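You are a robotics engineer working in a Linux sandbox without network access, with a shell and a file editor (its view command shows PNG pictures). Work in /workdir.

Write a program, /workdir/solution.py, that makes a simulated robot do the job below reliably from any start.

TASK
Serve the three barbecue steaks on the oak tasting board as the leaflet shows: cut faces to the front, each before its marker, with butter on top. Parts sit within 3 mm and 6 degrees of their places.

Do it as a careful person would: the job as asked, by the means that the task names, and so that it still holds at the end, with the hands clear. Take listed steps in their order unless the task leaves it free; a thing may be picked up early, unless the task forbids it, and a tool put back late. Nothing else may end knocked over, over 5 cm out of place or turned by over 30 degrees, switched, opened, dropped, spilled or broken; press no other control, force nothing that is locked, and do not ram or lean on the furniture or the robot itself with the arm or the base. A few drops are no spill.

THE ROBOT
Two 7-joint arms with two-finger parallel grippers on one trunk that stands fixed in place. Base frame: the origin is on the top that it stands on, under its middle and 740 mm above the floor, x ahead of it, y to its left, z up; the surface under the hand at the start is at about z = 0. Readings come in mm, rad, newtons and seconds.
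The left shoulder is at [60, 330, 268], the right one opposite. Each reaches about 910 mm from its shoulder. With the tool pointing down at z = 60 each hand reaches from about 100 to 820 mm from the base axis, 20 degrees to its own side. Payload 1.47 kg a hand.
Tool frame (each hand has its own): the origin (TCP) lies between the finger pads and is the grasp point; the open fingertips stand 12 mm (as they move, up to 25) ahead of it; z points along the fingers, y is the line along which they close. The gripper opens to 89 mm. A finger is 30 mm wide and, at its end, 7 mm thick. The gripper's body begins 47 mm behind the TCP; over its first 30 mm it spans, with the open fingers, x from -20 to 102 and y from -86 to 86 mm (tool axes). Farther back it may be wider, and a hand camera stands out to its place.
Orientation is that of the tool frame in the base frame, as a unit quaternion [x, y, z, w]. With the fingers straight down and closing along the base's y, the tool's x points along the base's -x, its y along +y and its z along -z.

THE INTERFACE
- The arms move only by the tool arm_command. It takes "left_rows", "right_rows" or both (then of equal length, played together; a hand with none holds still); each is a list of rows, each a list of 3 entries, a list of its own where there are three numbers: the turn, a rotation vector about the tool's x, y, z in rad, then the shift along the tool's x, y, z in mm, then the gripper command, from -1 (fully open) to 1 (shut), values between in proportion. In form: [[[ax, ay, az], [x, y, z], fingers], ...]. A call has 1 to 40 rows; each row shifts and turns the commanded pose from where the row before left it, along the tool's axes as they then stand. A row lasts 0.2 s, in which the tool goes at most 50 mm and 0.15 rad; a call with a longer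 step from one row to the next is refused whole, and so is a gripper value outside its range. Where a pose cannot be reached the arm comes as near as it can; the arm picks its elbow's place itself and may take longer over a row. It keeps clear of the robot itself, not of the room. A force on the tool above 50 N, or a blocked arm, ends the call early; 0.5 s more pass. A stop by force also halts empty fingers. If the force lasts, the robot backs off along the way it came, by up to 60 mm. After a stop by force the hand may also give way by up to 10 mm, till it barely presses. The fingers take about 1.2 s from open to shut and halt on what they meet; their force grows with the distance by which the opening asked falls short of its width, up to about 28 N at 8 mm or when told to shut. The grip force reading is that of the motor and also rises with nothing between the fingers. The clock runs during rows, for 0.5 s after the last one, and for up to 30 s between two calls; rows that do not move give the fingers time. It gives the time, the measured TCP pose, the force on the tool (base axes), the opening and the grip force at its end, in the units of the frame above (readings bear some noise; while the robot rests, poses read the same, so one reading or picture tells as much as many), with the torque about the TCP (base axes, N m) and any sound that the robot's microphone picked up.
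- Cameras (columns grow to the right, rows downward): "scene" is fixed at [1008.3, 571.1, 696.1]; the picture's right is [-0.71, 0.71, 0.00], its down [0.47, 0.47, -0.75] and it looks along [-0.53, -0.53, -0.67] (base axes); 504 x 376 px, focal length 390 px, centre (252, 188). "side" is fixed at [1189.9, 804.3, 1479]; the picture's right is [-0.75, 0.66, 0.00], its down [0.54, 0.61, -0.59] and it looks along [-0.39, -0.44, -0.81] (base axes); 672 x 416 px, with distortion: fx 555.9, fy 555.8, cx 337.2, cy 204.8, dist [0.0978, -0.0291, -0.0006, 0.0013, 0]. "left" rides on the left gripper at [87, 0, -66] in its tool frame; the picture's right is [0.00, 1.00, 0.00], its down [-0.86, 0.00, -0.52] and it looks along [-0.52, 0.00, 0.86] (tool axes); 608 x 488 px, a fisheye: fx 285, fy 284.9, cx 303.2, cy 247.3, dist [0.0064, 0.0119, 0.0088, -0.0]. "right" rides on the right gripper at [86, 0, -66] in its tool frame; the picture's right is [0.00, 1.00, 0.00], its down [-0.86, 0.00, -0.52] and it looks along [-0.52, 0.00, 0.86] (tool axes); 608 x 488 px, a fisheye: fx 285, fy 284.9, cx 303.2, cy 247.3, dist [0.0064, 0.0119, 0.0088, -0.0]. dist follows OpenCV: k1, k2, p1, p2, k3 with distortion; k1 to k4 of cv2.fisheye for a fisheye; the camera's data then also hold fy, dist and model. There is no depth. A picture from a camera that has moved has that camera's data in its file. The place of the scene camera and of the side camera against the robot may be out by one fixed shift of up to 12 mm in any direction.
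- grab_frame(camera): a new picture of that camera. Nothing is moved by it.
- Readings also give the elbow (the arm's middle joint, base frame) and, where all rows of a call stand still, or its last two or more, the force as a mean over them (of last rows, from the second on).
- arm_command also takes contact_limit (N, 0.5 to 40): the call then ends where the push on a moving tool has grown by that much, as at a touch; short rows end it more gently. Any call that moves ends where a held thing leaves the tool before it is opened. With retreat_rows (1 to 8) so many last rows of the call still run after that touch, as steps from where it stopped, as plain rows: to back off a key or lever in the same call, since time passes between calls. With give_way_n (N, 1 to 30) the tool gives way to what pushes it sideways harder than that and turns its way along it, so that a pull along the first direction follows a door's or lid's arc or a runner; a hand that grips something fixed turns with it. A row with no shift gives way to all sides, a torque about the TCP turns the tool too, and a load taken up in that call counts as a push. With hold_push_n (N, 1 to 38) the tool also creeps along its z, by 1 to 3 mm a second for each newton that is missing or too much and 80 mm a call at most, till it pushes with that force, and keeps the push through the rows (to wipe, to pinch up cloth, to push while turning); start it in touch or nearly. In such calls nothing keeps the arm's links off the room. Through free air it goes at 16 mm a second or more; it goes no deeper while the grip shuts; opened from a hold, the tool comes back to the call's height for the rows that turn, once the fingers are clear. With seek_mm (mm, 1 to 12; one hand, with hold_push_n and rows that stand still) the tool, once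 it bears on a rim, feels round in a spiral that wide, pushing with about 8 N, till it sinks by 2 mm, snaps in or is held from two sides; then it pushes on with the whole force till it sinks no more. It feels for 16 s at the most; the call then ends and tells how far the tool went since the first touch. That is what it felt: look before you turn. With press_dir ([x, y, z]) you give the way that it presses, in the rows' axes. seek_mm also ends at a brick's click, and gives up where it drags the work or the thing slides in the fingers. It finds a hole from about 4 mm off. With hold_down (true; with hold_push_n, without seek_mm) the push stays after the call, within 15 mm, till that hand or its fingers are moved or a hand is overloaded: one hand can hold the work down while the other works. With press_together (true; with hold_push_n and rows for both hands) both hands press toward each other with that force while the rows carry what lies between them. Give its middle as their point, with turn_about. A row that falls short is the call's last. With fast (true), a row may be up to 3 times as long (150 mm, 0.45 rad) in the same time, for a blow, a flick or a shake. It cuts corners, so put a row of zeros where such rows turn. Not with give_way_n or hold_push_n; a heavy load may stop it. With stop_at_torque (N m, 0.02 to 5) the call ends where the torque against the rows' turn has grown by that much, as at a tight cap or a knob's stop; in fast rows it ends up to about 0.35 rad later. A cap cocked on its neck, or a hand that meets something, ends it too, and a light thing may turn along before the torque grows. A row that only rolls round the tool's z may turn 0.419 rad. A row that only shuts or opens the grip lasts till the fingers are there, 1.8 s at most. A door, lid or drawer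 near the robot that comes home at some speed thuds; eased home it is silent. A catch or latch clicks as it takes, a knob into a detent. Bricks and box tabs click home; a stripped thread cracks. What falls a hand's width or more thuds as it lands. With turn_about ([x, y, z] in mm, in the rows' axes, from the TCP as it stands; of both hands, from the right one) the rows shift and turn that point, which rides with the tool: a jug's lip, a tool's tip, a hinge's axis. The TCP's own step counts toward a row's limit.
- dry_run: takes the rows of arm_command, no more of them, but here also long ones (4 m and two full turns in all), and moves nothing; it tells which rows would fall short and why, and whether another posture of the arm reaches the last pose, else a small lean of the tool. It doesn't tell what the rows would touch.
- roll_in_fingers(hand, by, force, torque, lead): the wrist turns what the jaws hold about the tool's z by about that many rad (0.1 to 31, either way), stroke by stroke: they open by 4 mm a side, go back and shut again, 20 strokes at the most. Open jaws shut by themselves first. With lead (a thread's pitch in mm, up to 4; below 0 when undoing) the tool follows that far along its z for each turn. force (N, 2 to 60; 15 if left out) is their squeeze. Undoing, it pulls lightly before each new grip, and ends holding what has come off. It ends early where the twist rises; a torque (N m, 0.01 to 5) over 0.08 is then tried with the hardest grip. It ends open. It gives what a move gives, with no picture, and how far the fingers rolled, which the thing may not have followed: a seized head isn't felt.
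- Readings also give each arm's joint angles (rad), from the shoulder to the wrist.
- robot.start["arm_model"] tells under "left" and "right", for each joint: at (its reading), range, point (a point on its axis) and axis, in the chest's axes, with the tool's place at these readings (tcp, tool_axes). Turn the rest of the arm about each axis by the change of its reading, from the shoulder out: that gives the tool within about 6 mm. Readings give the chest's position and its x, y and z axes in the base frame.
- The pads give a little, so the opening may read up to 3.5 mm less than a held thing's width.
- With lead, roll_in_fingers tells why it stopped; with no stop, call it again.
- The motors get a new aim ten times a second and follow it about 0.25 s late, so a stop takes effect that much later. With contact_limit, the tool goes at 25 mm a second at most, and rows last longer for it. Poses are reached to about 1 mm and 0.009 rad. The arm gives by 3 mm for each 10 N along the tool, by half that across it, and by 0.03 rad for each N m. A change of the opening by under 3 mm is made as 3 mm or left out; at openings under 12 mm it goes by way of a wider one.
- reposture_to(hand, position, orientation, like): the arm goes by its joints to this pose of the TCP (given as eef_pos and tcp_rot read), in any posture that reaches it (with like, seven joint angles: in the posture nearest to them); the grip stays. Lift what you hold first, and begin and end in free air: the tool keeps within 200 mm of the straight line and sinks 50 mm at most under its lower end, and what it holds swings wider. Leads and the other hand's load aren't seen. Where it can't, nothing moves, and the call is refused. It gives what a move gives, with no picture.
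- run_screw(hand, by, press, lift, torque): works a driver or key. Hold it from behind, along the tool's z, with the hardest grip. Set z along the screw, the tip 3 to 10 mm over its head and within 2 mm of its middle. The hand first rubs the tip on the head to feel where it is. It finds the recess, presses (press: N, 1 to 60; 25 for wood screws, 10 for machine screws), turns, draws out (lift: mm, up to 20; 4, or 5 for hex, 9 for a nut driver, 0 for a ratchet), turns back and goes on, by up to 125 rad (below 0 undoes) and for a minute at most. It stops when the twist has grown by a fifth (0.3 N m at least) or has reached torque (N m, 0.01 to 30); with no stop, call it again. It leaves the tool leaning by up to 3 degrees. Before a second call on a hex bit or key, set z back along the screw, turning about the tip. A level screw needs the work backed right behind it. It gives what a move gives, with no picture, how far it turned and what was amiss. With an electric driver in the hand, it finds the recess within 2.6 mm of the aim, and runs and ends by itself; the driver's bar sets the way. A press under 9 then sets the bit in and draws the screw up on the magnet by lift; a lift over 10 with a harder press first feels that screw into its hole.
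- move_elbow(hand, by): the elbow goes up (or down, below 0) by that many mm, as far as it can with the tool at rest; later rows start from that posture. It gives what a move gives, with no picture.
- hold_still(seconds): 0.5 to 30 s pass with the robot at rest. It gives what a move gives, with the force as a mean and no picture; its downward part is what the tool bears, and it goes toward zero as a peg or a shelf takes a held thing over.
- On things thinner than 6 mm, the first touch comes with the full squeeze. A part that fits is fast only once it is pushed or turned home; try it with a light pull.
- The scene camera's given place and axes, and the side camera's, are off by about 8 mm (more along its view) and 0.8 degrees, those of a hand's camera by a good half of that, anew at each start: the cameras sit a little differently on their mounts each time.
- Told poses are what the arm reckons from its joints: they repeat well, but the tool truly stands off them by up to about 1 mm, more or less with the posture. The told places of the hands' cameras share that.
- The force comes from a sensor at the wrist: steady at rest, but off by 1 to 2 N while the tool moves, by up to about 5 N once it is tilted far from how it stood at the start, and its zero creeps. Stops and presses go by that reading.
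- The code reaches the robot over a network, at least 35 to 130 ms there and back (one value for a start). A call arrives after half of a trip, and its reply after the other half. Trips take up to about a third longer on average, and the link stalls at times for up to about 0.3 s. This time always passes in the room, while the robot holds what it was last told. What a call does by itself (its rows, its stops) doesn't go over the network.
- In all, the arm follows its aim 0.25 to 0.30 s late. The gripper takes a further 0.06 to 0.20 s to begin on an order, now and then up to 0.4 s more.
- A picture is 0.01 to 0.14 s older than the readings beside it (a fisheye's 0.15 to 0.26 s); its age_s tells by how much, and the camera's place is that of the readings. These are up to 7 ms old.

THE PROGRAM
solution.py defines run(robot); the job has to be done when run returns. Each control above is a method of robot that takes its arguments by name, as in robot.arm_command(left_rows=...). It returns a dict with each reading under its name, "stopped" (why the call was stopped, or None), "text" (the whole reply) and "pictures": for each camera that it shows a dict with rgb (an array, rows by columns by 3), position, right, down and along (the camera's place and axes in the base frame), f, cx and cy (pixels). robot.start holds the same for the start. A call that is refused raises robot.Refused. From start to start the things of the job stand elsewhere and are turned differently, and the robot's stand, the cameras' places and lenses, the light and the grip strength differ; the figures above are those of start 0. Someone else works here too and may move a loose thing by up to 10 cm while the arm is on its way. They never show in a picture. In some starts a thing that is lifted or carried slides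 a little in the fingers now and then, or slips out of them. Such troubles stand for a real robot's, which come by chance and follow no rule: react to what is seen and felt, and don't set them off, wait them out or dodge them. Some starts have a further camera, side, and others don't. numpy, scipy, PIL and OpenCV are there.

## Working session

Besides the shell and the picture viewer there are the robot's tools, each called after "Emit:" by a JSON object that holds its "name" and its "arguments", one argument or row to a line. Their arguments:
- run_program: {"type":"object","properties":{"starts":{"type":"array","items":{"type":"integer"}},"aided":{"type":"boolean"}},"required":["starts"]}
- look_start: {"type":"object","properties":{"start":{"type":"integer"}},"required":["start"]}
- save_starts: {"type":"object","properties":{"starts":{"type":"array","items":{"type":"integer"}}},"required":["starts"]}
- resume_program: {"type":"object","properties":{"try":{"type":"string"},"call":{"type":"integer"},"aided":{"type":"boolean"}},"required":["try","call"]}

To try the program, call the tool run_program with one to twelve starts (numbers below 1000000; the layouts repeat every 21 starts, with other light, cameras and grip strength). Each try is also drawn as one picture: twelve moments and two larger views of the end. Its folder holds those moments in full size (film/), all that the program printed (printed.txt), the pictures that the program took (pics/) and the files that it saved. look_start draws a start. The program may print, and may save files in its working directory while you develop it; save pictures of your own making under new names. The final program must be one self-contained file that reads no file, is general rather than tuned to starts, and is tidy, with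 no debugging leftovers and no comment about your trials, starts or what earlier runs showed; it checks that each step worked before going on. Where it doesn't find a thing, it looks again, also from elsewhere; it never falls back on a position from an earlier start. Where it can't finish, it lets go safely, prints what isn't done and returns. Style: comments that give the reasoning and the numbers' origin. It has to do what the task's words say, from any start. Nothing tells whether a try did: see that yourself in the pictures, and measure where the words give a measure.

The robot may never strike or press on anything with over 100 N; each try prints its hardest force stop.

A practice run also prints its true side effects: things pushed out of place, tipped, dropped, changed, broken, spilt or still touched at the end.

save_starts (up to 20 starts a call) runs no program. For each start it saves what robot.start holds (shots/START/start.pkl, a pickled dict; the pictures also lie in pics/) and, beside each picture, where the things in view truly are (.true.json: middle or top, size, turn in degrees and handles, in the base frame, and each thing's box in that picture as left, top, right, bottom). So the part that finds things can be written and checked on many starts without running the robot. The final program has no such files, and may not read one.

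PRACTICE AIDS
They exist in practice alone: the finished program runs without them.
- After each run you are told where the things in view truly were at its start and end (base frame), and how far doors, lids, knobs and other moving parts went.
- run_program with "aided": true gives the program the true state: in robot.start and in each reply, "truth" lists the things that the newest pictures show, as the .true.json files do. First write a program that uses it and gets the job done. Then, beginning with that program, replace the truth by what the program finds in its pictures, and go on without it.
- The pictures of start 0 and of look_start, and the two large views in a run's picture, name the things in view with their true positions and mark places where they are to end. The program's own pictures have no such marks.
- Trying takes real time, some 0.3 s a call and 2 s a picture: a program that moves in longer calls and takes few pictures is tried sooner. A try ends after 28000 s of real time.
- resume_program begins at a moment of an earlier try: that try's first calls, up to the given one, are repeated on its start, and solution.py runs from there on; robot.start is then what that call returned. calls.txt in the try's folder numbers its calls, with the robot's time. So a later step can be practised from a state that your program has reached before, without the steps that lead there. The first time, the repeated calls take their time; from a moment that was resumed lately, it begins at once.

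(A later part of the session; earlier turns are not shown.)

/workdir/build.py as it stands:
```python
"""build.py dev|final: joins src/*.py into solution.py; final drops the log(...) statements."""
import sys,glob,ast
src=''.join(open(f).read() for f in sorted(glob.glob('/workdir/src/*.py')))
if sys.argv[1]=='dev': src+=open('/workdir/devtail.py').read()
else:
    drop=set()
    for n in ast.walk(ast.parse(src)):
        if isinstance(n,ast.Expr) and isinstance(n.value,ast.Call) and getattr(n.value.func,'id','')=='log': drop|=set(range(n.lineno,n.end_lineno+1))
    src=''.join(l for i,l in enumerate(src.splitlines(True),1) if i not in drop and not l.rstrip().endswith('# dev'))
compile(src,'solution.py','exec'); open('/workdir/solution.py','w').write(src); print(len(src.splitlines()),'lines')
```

```bash
cd /workdir && cat src/g_scout.py; sed -n 1,247p src/b_shapes.py | grep -n -i -A14 "def steak\|STEAKS =\|DISH =\|def off" | head -120
```

```text
# ---------------------------------------------------------------- moving about and looking

def camera_at(place, yaw, pitch=0):
    """The tool pose that puts the camera at a place, looking down and along a heading."""
    return shift(*place) @ about(Z, yaw) @ about(Y, pitch) @ DOWN @ shift(*-MOUNT[:3, 3])


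class Scout:
    """Knows what is where on the table, moves the arms clear of it, and looks to keep that knowledge true."""

    def __init__(self, robot, places):
        self.arms = [Arm(robot, side) for side in ("left", "right")]
        self.places = places
        self.things = [slab("table", oblong(1400, 1400, 0), -30, 0)]
        self.lost = [Thing(kind.name, kind) for kind in [LEAFLET, *TRAYS] + [place.kind for place in places]]
        self.board = None

    def others(self, *things):
        return [other for other in self.things if other not in things]

    def parts(self):
        """The parts that are known and not in a hand."""
        return [thing for thing in self.others(*[arm.load for arm in self.arms]) if thing.shape in GRIPS]

    def on_board(self, thing):
        return bool(np.all(abs(moved(inv(self.board.pose), thing.centre)[:2]) < BOARD.high[:2]))

    def nearer_arm(self, place):
        return self.arms[int(place[1] < 0)]

    def obstacles(self, arm):
        """A lost thing may still be about where it was."""
        return Relief(self.others(arm.load) + [thing for thing in self.lost if thing.pose is not None])

    @staticmethod
    def outline(arm):
        """Points on the hand, as it is and as it is told to open, and on what it holds; in the tool's frame."""
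        load = [moved(arm.held, arm.load.shape.skin)] if arm.load else []
        return np.vstack([*hand_points(round(arm.opening)), *hand_points(round(arm.asked)), *load])

    @staticmethod
    def slack(arm):
        """About how far the load can slide down and still be in the fingers."""
        tips = moved(arm.pose, hand_points(round(arm.opening))[0])[:, 2].min()
        return min(moved(arm.pose @ arm.held, arm.load.shape.corners)[:, 2].max() - tips, 34)

    def move(self, arm, goal):
        for other in self.arms:
            if other is not arm and gap(other.pose, other.home)[0] > 20:
                self.cross(other, other.home)
        self.cross(arm, goal)

    def cross(self, arm, goal, fine=False):
        """Goes up, across and down. A load is kept as low as the things on its way allow, so that it falls only a
        little if it slips; an empty hand arches over the tallest parts, which someone may have moved."""
        if not arm.reaches(goal):
            raise Trouble(f"the {arm.side} arm cannot reach {goal[:3, 3].round()}")
        way, points = arm.line(arm.aim, goal), self.outline(arm)
        margin, radius, pace = (2.5, 2, 6) if fine else (max(18, self.slack(arm)), 16, 30) if arm.load else (18, 16, 45)
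        along = 10.0 * np.arange(len(way))
        way[:, 1, 3] -= arm.sign * np.maximum(arm.overhang(way) - abs(along[:, None] - along), 0).max(1) * (not fine)
        floor = np.minimum(1.5 * np.minimum(along, along[::-1]), 160) * (arm.load is None)
        if any(thing.shape in TALL for thing in self.lost):
            floor = 160
        heights = way[:, 2, 3] + np.maximum(margin - self.obstacles(arm).room(way, points, radius), 0)
        if not fine:
            heights = np.maximum(heights, floor - (points @ way[:, 2, :3].T).min(0))
        # One smooth hump: no steeper than 45 degrees, and with no dips.
        heights = (heights - abs(along[:, None] - along)).max(1)
        way[:, 2, 3] = np.minimum(np.maximum.accumulate(heights), np.maximum.accumulate(heights[::-1])[::-1])
        legs = [arm.paced(leg, pace) for leg in ([arm.aim, way[0]], way, [way[-1], goal])]
        if fine:
            arm.fly(sum(legs, []))
        else:
            arm.travel(*legs)

    def viewpoint(self, arm, pose):
        """A pose to look from, as near to this one as the things and the arm's reach allow; or None."""
        relief, points = self.obstacles(arm), self.outline(arm)
        outward = unit((pose[:3, 3] - arm.shoulder) * [1, 1, 0])
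        for slide in (0, 30, -30, 60, -60, 90, -90, -120, -150):
            there = shift(*slide * outward) @ pose
            there = shift(z=max(20 - relief.room(there[None], points, 16)[0], 0)) @ there
            if arm.reaches(there, back=0.55):
                return there
        return None

    def look(self, arm, pose=None):
        if pose is not None:
            self.move(arm, pose)
        view = arm.picture()
        view.balance(self.things)
        return view

    def look_from(self, arm, poses):
        poses = [self.viewpoint(arm, pose) for pose in poses]
        return [self.look(arm, pose) for pose in poses if pose is not None]

    def look_over_side(self, arm, nudge=0):
        """Four views from all round the arm's half of the table, from above the leaflet's top."""
        arm.asked, side = OPEN, arm.sign
        return self.look_from(arm, [camera_at((x + nudge, (y - nudge) * side, 350), yaw * side) for x, y, yaw in
                                    ((500, 560, -90), (620, 430, 180), (480, 300, 180), (500, 220, 90))])

    def look_round(self, arm, place, height, turns, slant=10):
        """Views of a place, each from a turn of the wrist and a pitch in degrees, and so far off the vertical."""
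        poses = []
        for yaw, pitch in turns:
            heading = arm.bearing(place) + arm.sign * radians(yaw)
            back = height * np.tan(radians(slant - pitch))
            eye = place + [-back * cos(heading), -back * sin(heading), height]
            poses.append(camera_at(eye, degrees(heading), pitch))
        if not arm.load:
            arm.asked = OPEN
        return self.look_from(arm, poses)

    def look_over_board(self, arm):
        return self.look_round(arm, self.board.centre, 295, ((55, 0), (140, 15), (225, -15), (305, 0)))

    def survey(self):
        """Finds the table and the board, calibrates both cameras on the board, then finds all else."""
        for arm in self.arms:
            arm.glide(shift(z=max(0, 300 - arm.pose[2, 3])) @ arm.pose, 40)
            arm.reposture(arm.home, arm.posture(arm.home))
        views = []
        for nudge in (0, 30, 60):
            views += [view for arm in self.arms for view in self.look_over_side(arm, nudge)]
            for view in views:
                view.expect([])
            self.things = wide_area(views, "table", -30, 0, 0) or self.things[:1]
            self.arms[1].wall = -self.things[0].shape.low[1]  # the table's right end stands against a wall
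            for self.board in search([BOARD], views, self.things):
                rounds = [(arm, self.look_over_board(arm)) for arm in self.arms[::-1]]
                if all([calibrate(arm, some, self.board, self.things) for arm, some in rounds]):
                    views += [view for _, some in rounds for view in some]
                    self.things.append(self.board)
                    for view in views:
                        view.expect(self.things)
                    self.things += wide_area(views, "cloth", 0, 60, 18)
                    self.find(views)
                    return
        self.board = None
        raise Trouble("the board was not found")

    def seats(self, kind):
        """The poses in which a kind may rest in its places. A marker has play enough in its slot to lean."""
        leans = [shift(z=8) @ about(X, angle) @ shift(z=-8) for angle in ((0, -3, 3) if kind in MARKERS else (0,))]
        return [(self.board.pose @ place.pose @ rock, not place.on)
                for place in self.places if place.kind is kind for rock in leans]

    def find(self, views, region=EVERYWHERE):
        """Looks for all lost things in some views."""
        found = []
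        fallen = any(thing.fallen for thing in self.lost)
        for new in search([thing.shape for thing in self.lost], views, self.things, region, fallen):
            found.append(next(thing for thing in self.lost if thing.shape is new.shape))
            found[-1].pose = new.pose
            self.lost.remove(found[-1])
        self.things += found
        for thing in found:
            if thing.shape in GRIPS:
                refit(thing, best_views(views, thing.centre, 5), self.things, self.seats(thing.shape), (3, 2, 2))
            elif thing.shape is LEAFLET:
                for arm in self.arms:
                    arm.fence = moved(thing.pose, LEAFLET_EDGES)
        log("find", found=found, lost=[thing.name for thing in self.lost], views=views)

    def lose(self, thing):
        thing.checked, thing.fallen = False, True
        if thing in self.things:
            self.things.remove(thing)
            self.lost.append(thing)

    def look_again(self):
        """Looks for what is lost: first round where it was last, then over the whole table."""
        for thing in list(self.lost):
            if thing in self.lost and thing.pose is not None:
                place = thing.centre * [1, 1, 0]
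                views = self.look_round(self.nearer_arm(place), place, 270, ((60, 0), (140, 10), (220, -15), (300, 0)))
                self.find(views, (place[:2] - 200, place[:2] + 200))
        if self.lost:
            nudge = RANDOM.uniform(0, 60)
            self.find([view for arm in self.arms
                       for view in self.look_over_side(arm, nudge) + self.look_over_board(arm)])

    def see_board(self, arm, views):
        """Fits the board anew, with all that rides on it: the arms' errors vary from place to place, and the
        board slides under a push of some 8 N. False if it had to be looked for."""
        riders = [thing for thing in self.parts() if self.on_board(thing)]
        seen = Thing(BOARD.name, BOARD, self.board.pose)
        share = fit(seen, views, self.others(self.board), (3, 3, 0.7, 0.2, 0.2, 0.6), (10, 6, 4, 3, 2))
        log("board", share=share, moved=inv(self.board.pose) @ seen.pose)
        if share < 0.35:
            found = search([BOARD], self.look_over_board(arm), self.others(self.board, *riders))
            if not found:
                raise Trouble("the board is not where it was")
            # Filled pockets no longer tell which way round it lies, but nobody turns it right round.
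            ways = [spun(BOARD, found[0].pose, angle) for angle in (0, 180)]
            seen.pose = min(ways, key=lambda pose: gap(pose, self.board.pose)[1])
        change = seen.pose @ inv(self.board.pose)
        for thing in riders + [self.board]:
            thing.pose = change @ thing.pose
        return share >= 0.35

    def close_poses(self, arm, thing, tool):
        """Two poses to see a part from: just above a pose of the tool, and with an upright hand to one side."""
        pads = hand_points(round(arm.asked))[0]
        rise = max(40, 14 - Relief([thing]).room(tool[None], pads, 16)[0])
        upright = shift(*tool[:3, 3]) @ turn(swing(tool[:3, 2], -Z)) @ shift(*-tool[:3, 3]) @ tool
        wishes = [upright @ shift(-back, side, -rise - 50) for back in (50, 0) for side in (85, -85)]
        asides = [(gap(wish, pose)[0] // 20, k, pose) for k, wish in enumerate(wishes)
                  if (pose := self.viewpoint(arm, wish)) is not None]
        return [shift(z=rise) @ tool] + [pose for _, _, pose in sorted(asides)[:1]]

    def examine(self, arm, thing, views):
        """Fits a part to close views, and gives it up for lost if they do not show it."""
        if not views or self.on_board(thing) and not self.see_board(arm, views):
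            raise Trouble(f"the {thing.name} could not be checked")
        kind, others, seats = thing.shape, self.others(thing), self.seats(thing.shape)
        for view in views:
            view.expect(others)

        def mark(guess):
            return refit(guess, views, others, seats) + 0.2 * odds(guess, views), guess

        # From afar, a small part's tilt can be taken wrongly, so it is also looked for afresh.
        guesses = [mark(Thing(kind.name, kind, thing.pose))]
        if not (guesses[0][0] > 0.5 and any(kind.off(guesses[0][1].pose, seat)[0] < 3 for seat, _ in seats)):
            region = thing.centre[:2] - 30, thing.centre[:2] + 30
            guesses += map(mark, search([kind], views, others, region, thing.fallen or guesses[0][0] < 0.55))
        best, guess = max(guesses, key=lambda item: item[0])
        log("examine", thing=guess, marks=[item[0] for item in guesses], odds=[odds(guess, [view]) for view in views],
            change=kind.off(guess.pose, thing.pose), at=inv(self.board.pose) @ guess.pose, views=views,
            names=[odds(Thing(other.name, other, guess.pose), views) for family in FAMILIES if kind in family for other in family])
        # Glossy parts mirror the board and the hand casts a shadow, so colours count only where they flatly disagree.
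        if best < (0.25 if kind in TALL else 0.35) or min(odds(guess, [view]) for view in views) < -1.2:
            self.lose(thing)
            raise Trouble(f"the {thing.name} is not where it was")
        thing.pose, thing.checked = guess.pose, True
        if kind is BUTTER:
            turn_flecks_up(thing, views)

    def examine_from_round(self, thing):
        """A close look at a part from three sides, low enough to see an upright face."""
        arm = self.nearer_arm(thing.centre)
        self.examine(arm, thing, self.look_round(arm, thing.centre, 150, ((70, 0), (180, 0), (290, 0)), slant=35))

    def review(self):
        """Looks over the board and marks the parts on it that may have been disturbed."""
        arm = self.nearer_arm(self.board.centre)
        views = self.look_over_board(arm)
        if not self.see_board(arm, views):
            views = self.look_over_board(arm)
        for thing in filter(self.on_board, self.parts()):
            seen = Thing(thing.name, thing.shape, thing.pose)
            share = fit(seen, views, self.others(thing), (2, 2, 0.05, 0.01, 0.01, 3), (5, 3, 2))
            distance, angle = thing.shape.off(seen.pose, thing.pose)
            log("review", thing=thing.name, share=share, distance=distance, angle=angle, views=views)
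            if share < 0.2 or distance > 1.8 or angle > 4:
                thing.checked = False
94:def steak(core):
95-    def section(y, width, top, slant=0):
96-        side = width / 2
97-        half = [(side - 6, 0), (side - 1.8, 1.8), (side, 6), (side, top - 6), (side - 1.8, top - 1.8), (side - 6, top)]
98-        return np.array([[sign * x, y + slant * z, z] for x, z in half for sign in (1, -1)])
99-
100-    face = section(-36.2, 43.6, 28.2, 0.73)
101-    inner = face.mean(0) + (face - face.mean(0)) * 0.72
102-    return [Solid("crust", face, section(15, 43.6, 28.2), section(28.8, 37.4, 27.4), section(34.4, 27, 25.7),
103-                  section(36.2, 19, 22.8)),
104-            Solid(core, inner, inner - 0.2 * Y, patch=True)]
105-
106-
107-def butter():
108-    return [turned("butter", (0, 23.7), (12, 23.7))]
```

```bash
cd /workdir && cat src/d_arm.py; ls runs/029_start316/pics | wc -l; ls runs/029_start316/pics | tail -5; sed -n 300,304p runs/029_start316/calls.txt | cut -c1-300
```

```text
# ---------------------------------------------------------------- the arms

OPEN = 89.0
# The camera on its stalk as the robot's description gives it; the survey finds how it really sits.
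MOUNT = shift(86.6, 0, -66) @ about(Y, -31.2) @ about(Z, 90)
# The upper arm is about 47 mm thick round these points (along it, toward the other arm): it bulges at the shoulder.
UPPER_ARM = np.array([(along, share * min(72, 115 - 0.39 * along))
                      for along in range(0, 291, 14) for share in (0, 0.5, 1)])


class Arm:
    """One arm with its gripper and camera."""

    def __init__(self, robot, side):
        self.robot, self.side = robot, side
        self.sign = 1 if side == "left" else -1
        self.model = {key: np.array(value, float) for key, value in robot.start["arm_model"][side].items()}
        self.chest = shift(*robot.start["chest position"])
        self.chest[:3, :3] = np.transpose(robot.start["chest axes"])
        self.shoulder = moved(self.chest, self.model["point"][0])
        # At rest the hand waits high over its own end of the table, out of the other arm's way.
        self.home = shift(430, 470 * self.sign, 310) @ turn(Z * (self.bearing([430, 470 * self.sign]) + pi)) @ DOWN
        self.mount = MOUNT
        self.asked = OPEN
        self.load, self.held = None, None  # the part in the fingers and its pose in the tool's frame
        self.fence = np.array([[0, 0, 1e4]])  # points near the shoulder that the upper arm has to keep off
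        self.wall = 1e4  # how far out a wall stands on this side
        self.shunned = []  # poses of the tool at which something went wrong
        self.solved = {}
        self.note(robot.start)
        self.aim, self.readings = self.pose, 1

    def note(self, reply):
        self.pose = shift(*reply[self.side + "_eef_pos"])
        self.pose[:3, :3] = Rotation.from_quat(reply[self.side + "_tcp_rot"]).as_matrix()
        self.joints = np.array(reply[self.side + "_joint angles"])
        self.force = np.array(reply[self.side + "_wrist_force"])  # dev
        self.opening = reply[self.side + "_opening"]
        self.squeeze = reply[self.side + "_finger_force"]  # dev
        self.stopped = reply["stopped"]
        if self.load:
            self.load.pose = self.pose @ self.held

    def track(self, reply):
        """Rows add to the commanded pose, which is not told; it is estimated as a running mean of the readings,
        because the joints stick a few tenths of a mm off it at random."""
        self.note(reply)
        self.readings = 1 if self.stopped or gap(self.aim, self.pose)[0] > 3 else min(self.readings + 1, 5)
        self.aim = between(self.aim, self.pose, 1 / self.readings)

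    def bearing(self, place):
        return atan2(place[1] - self.shoulder[1], place[0] - self.shoulder[0])

    def chain(self, joints):
        """The tool's pose, and a point and direction of each joint's axis."""
        frame, points, axes = self.chest, [], []
        for angle, point, axis in zip(joints - self.model["at"], self.model["point"], self.model["axis"]):
            points.append(moved(frame, point))
            axes.append(frame[:3, :3] @ axis)
            link = turn(axis * angle)
            link[:3, 3] = point - link[:3, :3] @ point
            frame = frame @ link
        tool = shift(*self.model["tcp"])
        tool[:3, :3] = self.model["tool_axes"].T
        return frame @ tool, np.array(points), np.array(axes)

    def posture(self, pose):
        """Joint angles for a pose, or None where it is out of reach."""
        key = tuple(np.round(np.r_[pose[:3, 3] / 6, pose[:3, 2] * 50]))
        if key not in self.solved:
            self.solved[key] = self.reach_for(pose[:3, 3], pose[:3, 2])
        if self.solved[key] is None:
            return None
        joints, tool = self.solved[key]
        roll = atan2(pose[:3, 0] @ tool[:3, 1], pose[:3, 0] @ tool[:3, 0])
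        way = np.sign(self.model["axis"][6] @ self.model["tool_axes"][2])
        return np.r_[joints[:6], wrapped(roll * way)]

    def reach_for(self, place, direction):
        """Damped least squares on the joints that set the tool's place and direction. The elbow is kept high, and
        turned a little inward as the arm stretches, which lifts the upper arm's bulge off the leaflet's corner."""
        free = [0, 1, 3, 4, 5]
        joints = np.array([-self.sign * self.bearing(place), 0, 0, 2, 0, 1.2, 0])
        for _ in range(30):
            joints[2] = -0.5 * max(joints[1], 0)
            tool, points, axes = self.chain(joints)
            miss = np.r_[place - tool[:3, 3], 200 * (direction - tool[:3, 2])]
            if norm(miss) < 1:
                low, high = self.model["range"].T
                # The arm is straight with its wrist 649 mm from the shoulder; the wrist flips where joint 6 is zero.
                easy = norm(points[4] - self.shoulder) < 638 and joints[5] > 0.25
                return (joints, tool) if easy and np.all((joints > low + 0.15) & (joints < high - 0.15)) else None
            slope = np.c_[np.cross(axes, tool[:3, 3] - points), 200 * np.cross(axes, tool[:3, 2])]
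            slope[1] -= 0.5 * slope[2] * (joints[1] > 0)
            step = np.linalg.solve(slope[free] @ slope[free].T + 100 * np.eye(5), slope[free] @ miss)
            joints[free] += step * min(1, 0.5 / norm(step))
        return None

    def elbow_room(self, joints):
        """How far the upper arm stays from the fence."""
        _, points, axes = self.chain(joints)
        inward = -axes[1] * np.sign(axes[1, 1]) * self.sign
        return cdist(points[0] + UPPER_ARM @ [unit(points[2] - points[0]), inward], self.fence).min() - 47

    def reaches(self, pose, back=0.9):
        """Whether a pose is in easy reach. The last joint ends at 3.05 rad, the other arm needs its room, and the
        upper arm may lean only so many rad toward the wall behind the robot."""
        joints = self.posture(pose) if self.sign * pose[1, 3] > -290 and self.overhang(pose[None])[0] < 0 else None
        return (joints is not None and abs(joints[6]) < 2.75 and joints[1] > -back
                and (joints[1] < 0.3 or self.elbow_room(joints) > 3))

    def shuns(self, pose):
        """How often something went wrong at about this pose."""
        return sum(norm((pose - failed)[:2, 3]) < 40 and gap(pose, failed)[1] < 25 for failed in self.shunned)

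    def overhang(self, poses):
        """For each pose, how far hand and wrist stand out past a line 25 mm short of the wall."""
        return (self.sign * (hand_shape(60).corners @ poses[:, 1, :3].T + poses[:, 1, 3])).max(0) - self.wall + 25

    def drift(self, joints, poses):
        """The joint angles at the end of a way, as the robot finds them: by the least change at each step."""
        for pose in poses:
            for _ in range(2):
                tool, points, axes = self.chain(joints)
                slope = np.c_[np.cross(axes, tool[:3, 3] - points), 1000 * axes]
                miss = np.r_[pose[:3, 3] - tool[:3, 3], 1000 * turn_of(pose @ inv(tool))]
                joints = joints + slope @ np.linalg.solve(slope.T @ slope + 100 * np.eye(6), miss)
        return joints

    def line(self, start, end):
        """Poses about 10 mm apart from here to a pose, turning the way round that the last joint allows."""
        tilts = [swing(-Z, pose[:3, 2]) for pose in (start, end)]
        level = [turn(-tilt) @ pose @ DOWN for tilt, pose in zip(tilts, (start, end))]
        yaws = [atan2(pose[1, 0], pose[0, 0]) for pose in level]
        sweep = self.bearing(end[:3, 3]) - self.bearing(start[:3, 3])
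        expected = self.sign * (self.posture(end)[6] - self.joints[6]) + sweep
        spin = expected + wrapped(yaws[1] - yaws[0] - expected)
        way, tip = end[:3, 3] - start[:3, 3], tilts[1] - tilts[0]
        count = 2 + int(max(norm(way) / 10, np.hypot(spin, norm(tip)) / 0.08))
        return np.array([shift(*start[:3, 3] + s * way) @ turn(tilts[0] + s * tip) @ turn(Z * (yaws[0] + s * spin))
                         for s in np.linspace(0, 1, count)]) @ DOWN

    @staticmethod
    def paced(way, pace):
        """The poses of the rows along a way, at so many mm and at most 8 degrees a row (0.15 rad are allowed)."""
        steps = np.array([gap(a, b) for a, b in zip(way, way[1:])])
        effort = np.cumsum(np.r_[0, (steps / [pace, 8]).max(1) + 1e-6])
        if effort[-1] < 0.005:
            return []
        # Fast moves speed up and slow down over two rows, so that nothing is jerked in the fingers.
        top = 3 if pace > 5 else 1
        count = ceil(effort[-1]) + top - 1
        speeds = np.minimum(np.minimum(np.arange(count) + 1, count - np.arange(count)), top)
        stations = np.interp(np.cumsum(speeds) / speeds.sum() * effort[-1], effort, np.arange(len(way))) - 1e-9
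        return [between(way[int(s)], way[int(s) + 1], s % 1) for s in stations]

    def row(self, step):
        return [turn_of(step).tolist(), step[:3, 3].tolist(), float(1 - 2 * self.asked / OPEN)]

    def play(self, poses, **options):
        """Runs one row for each pose; False if the robot stopped on the way."""
        for first in range(0, len(poses), 40):
            part = poses[first:first + 40]
            rows = [self.row(inv(a) @ b) for a, b in zip([self.aim] + part, part)]
            reply = self.robot.arm_command(**{self.side + "_rows": rows}, **options)
            self.aim = part[-1]
            self.track(reply)
            if self.stopped:
                return False
        return True

    def fly(self, poses):
        """Plays rows that lead through free air."""
        if not self.play(poses):
            self.shunned.append(poses[-1])
            raise Trouble(f"the {self.side} arm {self.stopped}")

    def glide(self, goal, pace):
        """A short straight move."""
        self.fly(self.paced([self.aim, goal], pace))

    def rise(self, height):
        """Lifts the tool, at first very gently."""
        levels = [z for z in (1, 3, 7, *range(13, ceil(height), 10)) if z < height] + [height]
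        self.fly([shift(z=z) @ self.aim for z in levels])

    def feel(self, depth, force, step):
        """Goes down in rows of so many mm and stops at a touch; True if there was none."""
        count = max(1, ceil(abs(depth) / step))
        return self.play([shift(z=-depth * k / count) @ self.aim for k in range(1, count + 1)], contact_limit=force)

    def bear_down(self, poses, force, **options):
        """Runs rows while the robot keeps up a downward push."""
        self.play(poses, hold_push_n=force, press_dir=(-self.pose[2, :3]).tolist(), **options)
        self.aim, self.readings = self.pose, 1

    def trim(self, goal, point, within):
        """Nudges the tool till the readings put a point that rides on it over where it is at the goal."""
        for _ in range(4):
            miss = (moved(goal, point) - moved(self.pose, point)) * [1, 1, 0]
            if norm(miss) < within:
                break
            self.glide(shift(*0.75 * miss) @ self.aim, 5)

    def grip(self, width):
        self.asked = width
        self.play([self.aim] * 3)

    def picture(self):
        # A fisheye picture is up to 0.26 s old, so the arm has to have rested that long.
        self.note(self.robot.hold_still(seconds=0.5))
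        return View(self.robot.grab_frame(camera=self.side)["pictures"][self.side], self)

    def reposture(self, pose, joints):
        self.note(self.robot.reposture_to(hand=self.side, position=pose[:3, 3].tolist(), like=joints.tolist(),
                                          orientation=Rotation.from_matrix(pose[:3, :3]).as_quat().tolist()))
        self.aim, self.readings = self.pose if self.stopped else pose, 1
        if self.stopped:
            raise Trouble(f"the {self.side} arm {self.stopped}")

    def travel(self, up, across, down):
        """Plays three stretches of rows. The elbow wanders on the way, so it is set halfway across, if need be, to
        arrive in the planned posture; in small steps, because the tool sags while the joints turn."""
        half = len(across) // 2
        before, after = up + across[:half], across[half:] + down
        if after and (planned := self.posture(after[-1])) is not None:
            arrival = self.drift(self.joints, before + after)
            tight = self.elbow_room(arrival) < 35 or abs(arrival[6]) > 2.7 or arrival[1] < -0.5 or arrival[5] < 0.3
            if abs(planned - arrival)[2] > (0.15 if tight else 0.55):
                middle = (before or [self.aim])[-1]
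                self.fly(before)
                before, wanted = [], self.drift(planned, after[-2::-1] + [middle])
                for joints in np.linspace(self.joints, wanted, ceil(abs(wanted - self.joints)[2] / 0.3) + 1)[1:]:
                    self.reposture(middle, joints)
        self.fly(before + after)
342
993_left.png
996_left.json
996_left.png
999_left.json
999_left.png
300 456.6 s arm_command
301 457.7 s hold_still
302 457.7 s grab_frame
303 464.2 s arm_command
304 465.2 s hold_still
```

```bash
cd /workdir && ls drop.json 2>/dev/null; python build.py dev && cat ck.py | head -40; cat runs/029_start316/pics/999_left.json | head -c 900; echo; cat dv.py
```

```text
2125 lines
"""ck.py RUN...: worst final errors against the truth (aided runs), and where the board moved"""
from rd import *
P=leaflet_places(); ZC={'dish':24,'steak':34,'butter':55,'marker':38,'dip':30}
for d in sorted(sum([glob.glob(f'runs/{a}*') for a in sys.argv[1:]],[])):
    E=many(d+'/events.pkl'); T=E[-1]['truth']; st=E[-1]['state']['things']; b=[x for x in T if 'board' in x['name']][0]
    seen=[p for n,p,c in st if n=='board'][0]; yaw=degrees(atan2(seen[1,0],seen[0,0])); B=shift(*b['centre'])@about(Z,yaw)@shift(z=-11); out={}
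    for p in P[:15]:
        f=p.kind.name.split()[-1]; goal=moved(B,np.r_[p.pose[:2,3],ZC[f]]); t=true_of(T,p.kind.name,goal)
        if t is None: out[f]=(99,99); continue
        a=abs(degrees(wrapped(radians(t['yaw']-yaw)*max(p.kind.fold,1))))/max(p.kind.fold,1)*(p.kind.fold>0)
        out[f]=np.maximum(out.get(f,(0,0)),(norm(t['centre']-goal),np.hypot(a,t['tilt'])))
    mv=[]; last=None
    for e in E:
        b=[x for x in e['truth'] if 'board' in x['name']]
        if b:
            c=np.array(b[0]['centre'])
            if last is not None and norm(c-last)>1.5: mv.append(f"{e['call']}:{e['tag']}:{norm(c-last):.0f}")
            last=c
    print(d[5:],' '.join(f'{f} {v[0]:.1f}/{v[1]:.0f}' for f,v in out.items()),'board',mv)
{"position": [514.9, 87.2, 307.0], "right": [0.9994, 0.0321, -0.0025], "down": [0.0287, -0.8547, 0.5184], "along": [0.0145, -0.5182, -0.8551], "f": 285.0, "cx": 303.2, "cy": 247.3, "fy": 284.9, "dist": [0.0064, 0.0119, 0.0088, -0.0], "model": "fisheye", "age_s": 0.17}
# dev loader: executes the source parts into this namespace
import os,glob,pickle,json,time,sys
for _f in sorted(glob.glob('/workdir/src/*.py')): exec(compile(open(_f).read(),_f,'exec'))
from devlib import save,grid,up,shots,cal0,tcp,ortho
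np.set_printoptions(precision=2,suppress=True,linewidth=200)
class FakeArm:
    def __init__(s,side): s.side=side; s.mount=MOUNT; s.load=None
def load(s):
    D=pickle.load(open(glob.glob(f'/workdir/runs/0[01][089]_start{s}/survey.pkl')[0],'rb'))
    A={h:FakeArm(h) for h in('left','right')}; V=[]
    for p in D['shots']:
        a=A[p['side']]; a.pose=p['tool']; a.opening=p['opening']; v=View(p,a); v.i=p['i']; V.append(v)
    return V,A,D
def old(run):
    m=pickle.load(open('/workdir/v/mount0.pkl','rb')); A={h:FakeArm(h) for h in m}; V=[]
    for p in shots(run):
        h=p['cam']; a=A[h]; a.mount=m[h][1]; a.pose=m[h][0]@tcp(p); a.opening=p['state'][h+'_opening']; v=View(p,a); v.tag=p['tag']
        v.tools={k:m[k][0]@tcp(p,k) for k in m}; v.openings={k:p['state'][k+'_opening'] for k in m}; V.append(v)
    return V
def draw(v,things,k=2,crop=None,size=None,color=(0,255,0),gain=1,im=None):
    if im is None: im=up(np.clip(255*(v.rgb/255.)**(1/gain),0,255).astype(np.uint8),k)
    for t in things:
        e=moved(inv(t.pose),v.eye[:3,3])
        E=[s.outline(e) for s in t.shape.solids]+[np.stack([r,np.roll(r,1,0)],1) for r in t.shape.rims]
        for a,b in np.vstack(E):
            n=int(norm(a-b)/6)+2; P=moved(t.pose,np.linspace(a,b,n))
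            if (moved(inv(v.eye),P)[:,2]<0).any(): continue
            cv2.polylines(im,[np.int32((v.project(P)+.5)*k*8-4)],False,color,1,cv2.LINE_AA,3)
    if crop is not None:
        uv=v.project(moved(crop.pose,crop.shape.corners)); c=(uv.min(0)+uv.max(0))/2; r=(uv.max(0)-uv.min(0)).max()/2+12
        im=cv2.getRectSubPix(im,(int(2*r*k),int(2*r*k)),tuple((c+.5)*k))
        if size: im=cv2.resize(im,(size,size),interpolation=cv2.INTER_AREA if im.shape[0]>size else cv2.INTER_CUBIC)
    return im
def tpose(t,h):
    return shift(*t['centre'])@about(Z,t['yaw'])@shift(z=-h/2)
MK={'cast iron dish':(dish,18),'rare steak':(lambda:steak('rare'),29),'medium steak':(lambda:steak('medium'),29),'well done steak':(lambda:steak('well'),29),'herb butter round':(butter,13),
'rare marker':(lambda:marker('red'),64),'medium marker':(lambda:marker('pink'),64),'well done marker':(lambda:marker('brown'),64),'barbecue sauce dip':(lambda:dip('green','barbecue'),32),'chili flakes dip':(lambda:dip('white','chili'),32),'horseradish dip':(lambda:dip('orange','cream'),32)}
def loadcal(s):
    V,A,D=load(s); m=pickle.load(open('/workdir/v/mounts.pkl','rb'))[s]
    for h in A: A[h].mount=m[h]
    return V,A,D,Thing('board',Shape(board(),RIMS),m['leftB'])
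KINDS={k.name:k for f in FAMILIES for k in f}
def loadfound(s):
    V,A,D,B=loadcal(s); B.shape=BOARD; f=pickle.load(open(f'/workdir/v/found{s}.pkl','rb'))
    T=[Thing(n,Shape([Solid(n,c)]),np.eye(4)) for n,c in f['slabs']]+[B]+[Thing(n,KINDS[n],p) for n,p in f['things']]
    for v in V: v.balance(T)
    return V,A,D,T
```

Emit:
{"name": "run_program", "arguments": {
  "starts": [316,320],
  "aided": true
}}

```text
start 316: the program ran to its end; ended at 1084 s after 735 calls; force stops 0; side effects: none; picture: runs/030_start316/film.png
truly, at the start (base frame, mm): oak tasting board middle [514.0, 38.0, 11.0], turned -14.0 degrees; cast iron dish middle [517.0, -447.0, 18.0], turned 161.0 degrees; rare steak middle [550.0, 320.0, 24.0], turned 90.0 degrees; herb butter round middle [659.0, 446.0, 12.0], turned 98.0 degrees; rare marker middle [417.0, -248.0, 43.0], turned 90.0 degrees; barbecue sauce dip middle [628.0, -327.0, 25.0], turned 90.0 degrees; cast iron dish middle [515.0, -328.0, 18.0], turned 90.0 degrees; medium steak middle [550.0, 400.0, 24.0], turned 90.0 degrees; herb butter round middle [650.0, 265.0, 16.0], turned 15.0 degrees; medium marker middle [418.0, -408.0, 43.0], turned 90.0 degrees; chili flakes dip middle [627.0, -247.0, 25.0], turned 90.0 degrees; cast iron dish middle [514.0, -248.0, 18.0], turned 90.0 degrees; well done steak middle [550.0, 240.0, 24.0], turned 90.0 degrees; herb butter round middle [354.0, 398.0, 7.0], turned 84.0 degrees; well done marker middle [418.0, -328.0, 43.0], turned 90.0 degrees; horseradish dip middle [682.0, -405.0, 25.0], turned -25.0 degrees
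truly, at the end (base frame, mm): oak tasting board middle [514.0, 38.0, 11.0], turned -14.0 degrees; cast iron dish middle [554.0, 41.0, 24.0], turned 166.0 degrees; rare steak middle [399.0, 80.0, 34.0], turned -15.0 degrees; herb butter round middle [553.0, 45.0, 55.0], turned 24.0 degrees; rare marker middle [417.0, 153.0, 38.0], turned -14.0 degrees; barbecue sauce dip middle [377.0, -3.0, 30.0], turned 142.0 degrees; cast iron dish middle [399.0, 81.0, 24.0], turned 166.0 degrees; medium steak middle [476.0, 60.0, 34.0], turned -15.0 degrees; herb butter round middle [400.0, 85.0, 55.0], turned -18.0 degrees; medium marker middle [494.0, 131.0, 38.0], turned 166.0 degrees; chili flakes dip middle [455.0, -22.0, 30.0], turned 144.0 degrees; cast iron dish middle [477.0, 61.0, 24.0], turned 165.0 degrees; well done steak middle [553.0, 41.0, 34.0], turned -14.0 degrees; herb butter round middle [476.0, 65.0, 55.0], turned 17.0 degrees; well done marker middle [572.0, 112.0, 38.0], turned -14.0 degrees; horseradish dip middle [533.0, -42.0, 30.0], turned 33.0 degrees
All parts are in their places.
real 638s cpu 110s sim 1084s calls 735 pics 115

start 320: the program ran to its end; ended at 1596 s after 970 calls; force stops 0; side effects: none; picture: runs/030_start320/film.png
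truly, at the start (base frame, mm): oak tasting board middle [536.0, -89.0, 11.0], turned 91.0 degrees; cast iron dish middle [559.0, -546.0, 17.0], turned -16.0 degrees; rare steak middle [550.0, 220.0, 24.0], turned 90.0 degrees; herb butter round middle [664.0, 142.0, 16.0], turned 107.0 degrees; rare marker middle [423.0, -341.0, 43.0], turned 91.0 degrees; barbecue sauce dip middle [615.0, -409.0, 25.0], turned 61.0 degrees; cast iron dish middle [521.0, -420.0, 18.0], turned 91.0 degrees; medium steak middle [550.0, 300.0, 24.0], turned 90.0 degrees; herb butter round middle [660.0, 293.0, 16.0], turned 159.0 degrees; medium marker middle [425.0, -501.0, 43.0], turned 91.0 degrees; chili flakes dip middle [633.0, -338.0, 25.0], turned 91.0 degrees; cast iron dish middle [520.0, -340.0, 18.0], turned 91.0 degrees; well done steak middle [550.0, 140.0, 24.0], turned 90.0 degrees; herb butter round middle [686.0, 206.0, 12.0], turned 10.0 degrees; well done marker middle [424.0, -421.0, 43.0], turned 91.0 degrees; horseradish dip middle [673.0, -512.0, 25.0], turned -35.0 degrees
truly, at the end (base frame, mm): oak tasting board middle [536.0, -89.0, 11.0], turned 91.0 degrees; cast iron dish middle [524.0, -52.0, 24.0], turned 91.0 degrees; rare steak middle [527.0, -212.0, 34.0], turned 91.0 degrees; herb butter round middle [520.0, -133.0, 55.0], turned 84.0 degrees; rare marker middle [452.0, -213.0, 38.0], turned -89.0 degrees; barbecue sauce dip middle [613.0, -210.0, 30.0], turned 85.0 degrees; cast iron dish middle [525.0, -132.0, 24.0], turned 91.0 degrees; medium steak middle [525.0, -132.0, 34.0], turned 91.0 degrees; herb butter round middle [522.0, -212.0, 55.0], turned 105.0 degrees; medium marker middle [451.0, -134.0, 38.0], turned -89.0 degrees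; chili flakes dip middle [611.0, -130.0, 30.0], turned 111.0 degrees; cast iron dish middle [527.0, -212.0, 24.0], turned 91.0 degrees; well done steak middle [523.0, -52.0, 34.0], turned 91.0 degrees; herb butter round middle [517.0, -53.0, 55.0], turned -51.0 degrees; well done marker middle [450.0, -53.0, 38.0], turned -89.0 degrees; horseradish dip middle [609.0, -50.0, 30.0], turned 12.0 degrees
the rare steak slipped out of the fingers
there is no way to move the rare steak
the rare steak slipped out of the fingers
All parts are in their places.
real 1020s cpu 295s sim 1596s calls 970 pics 153
```

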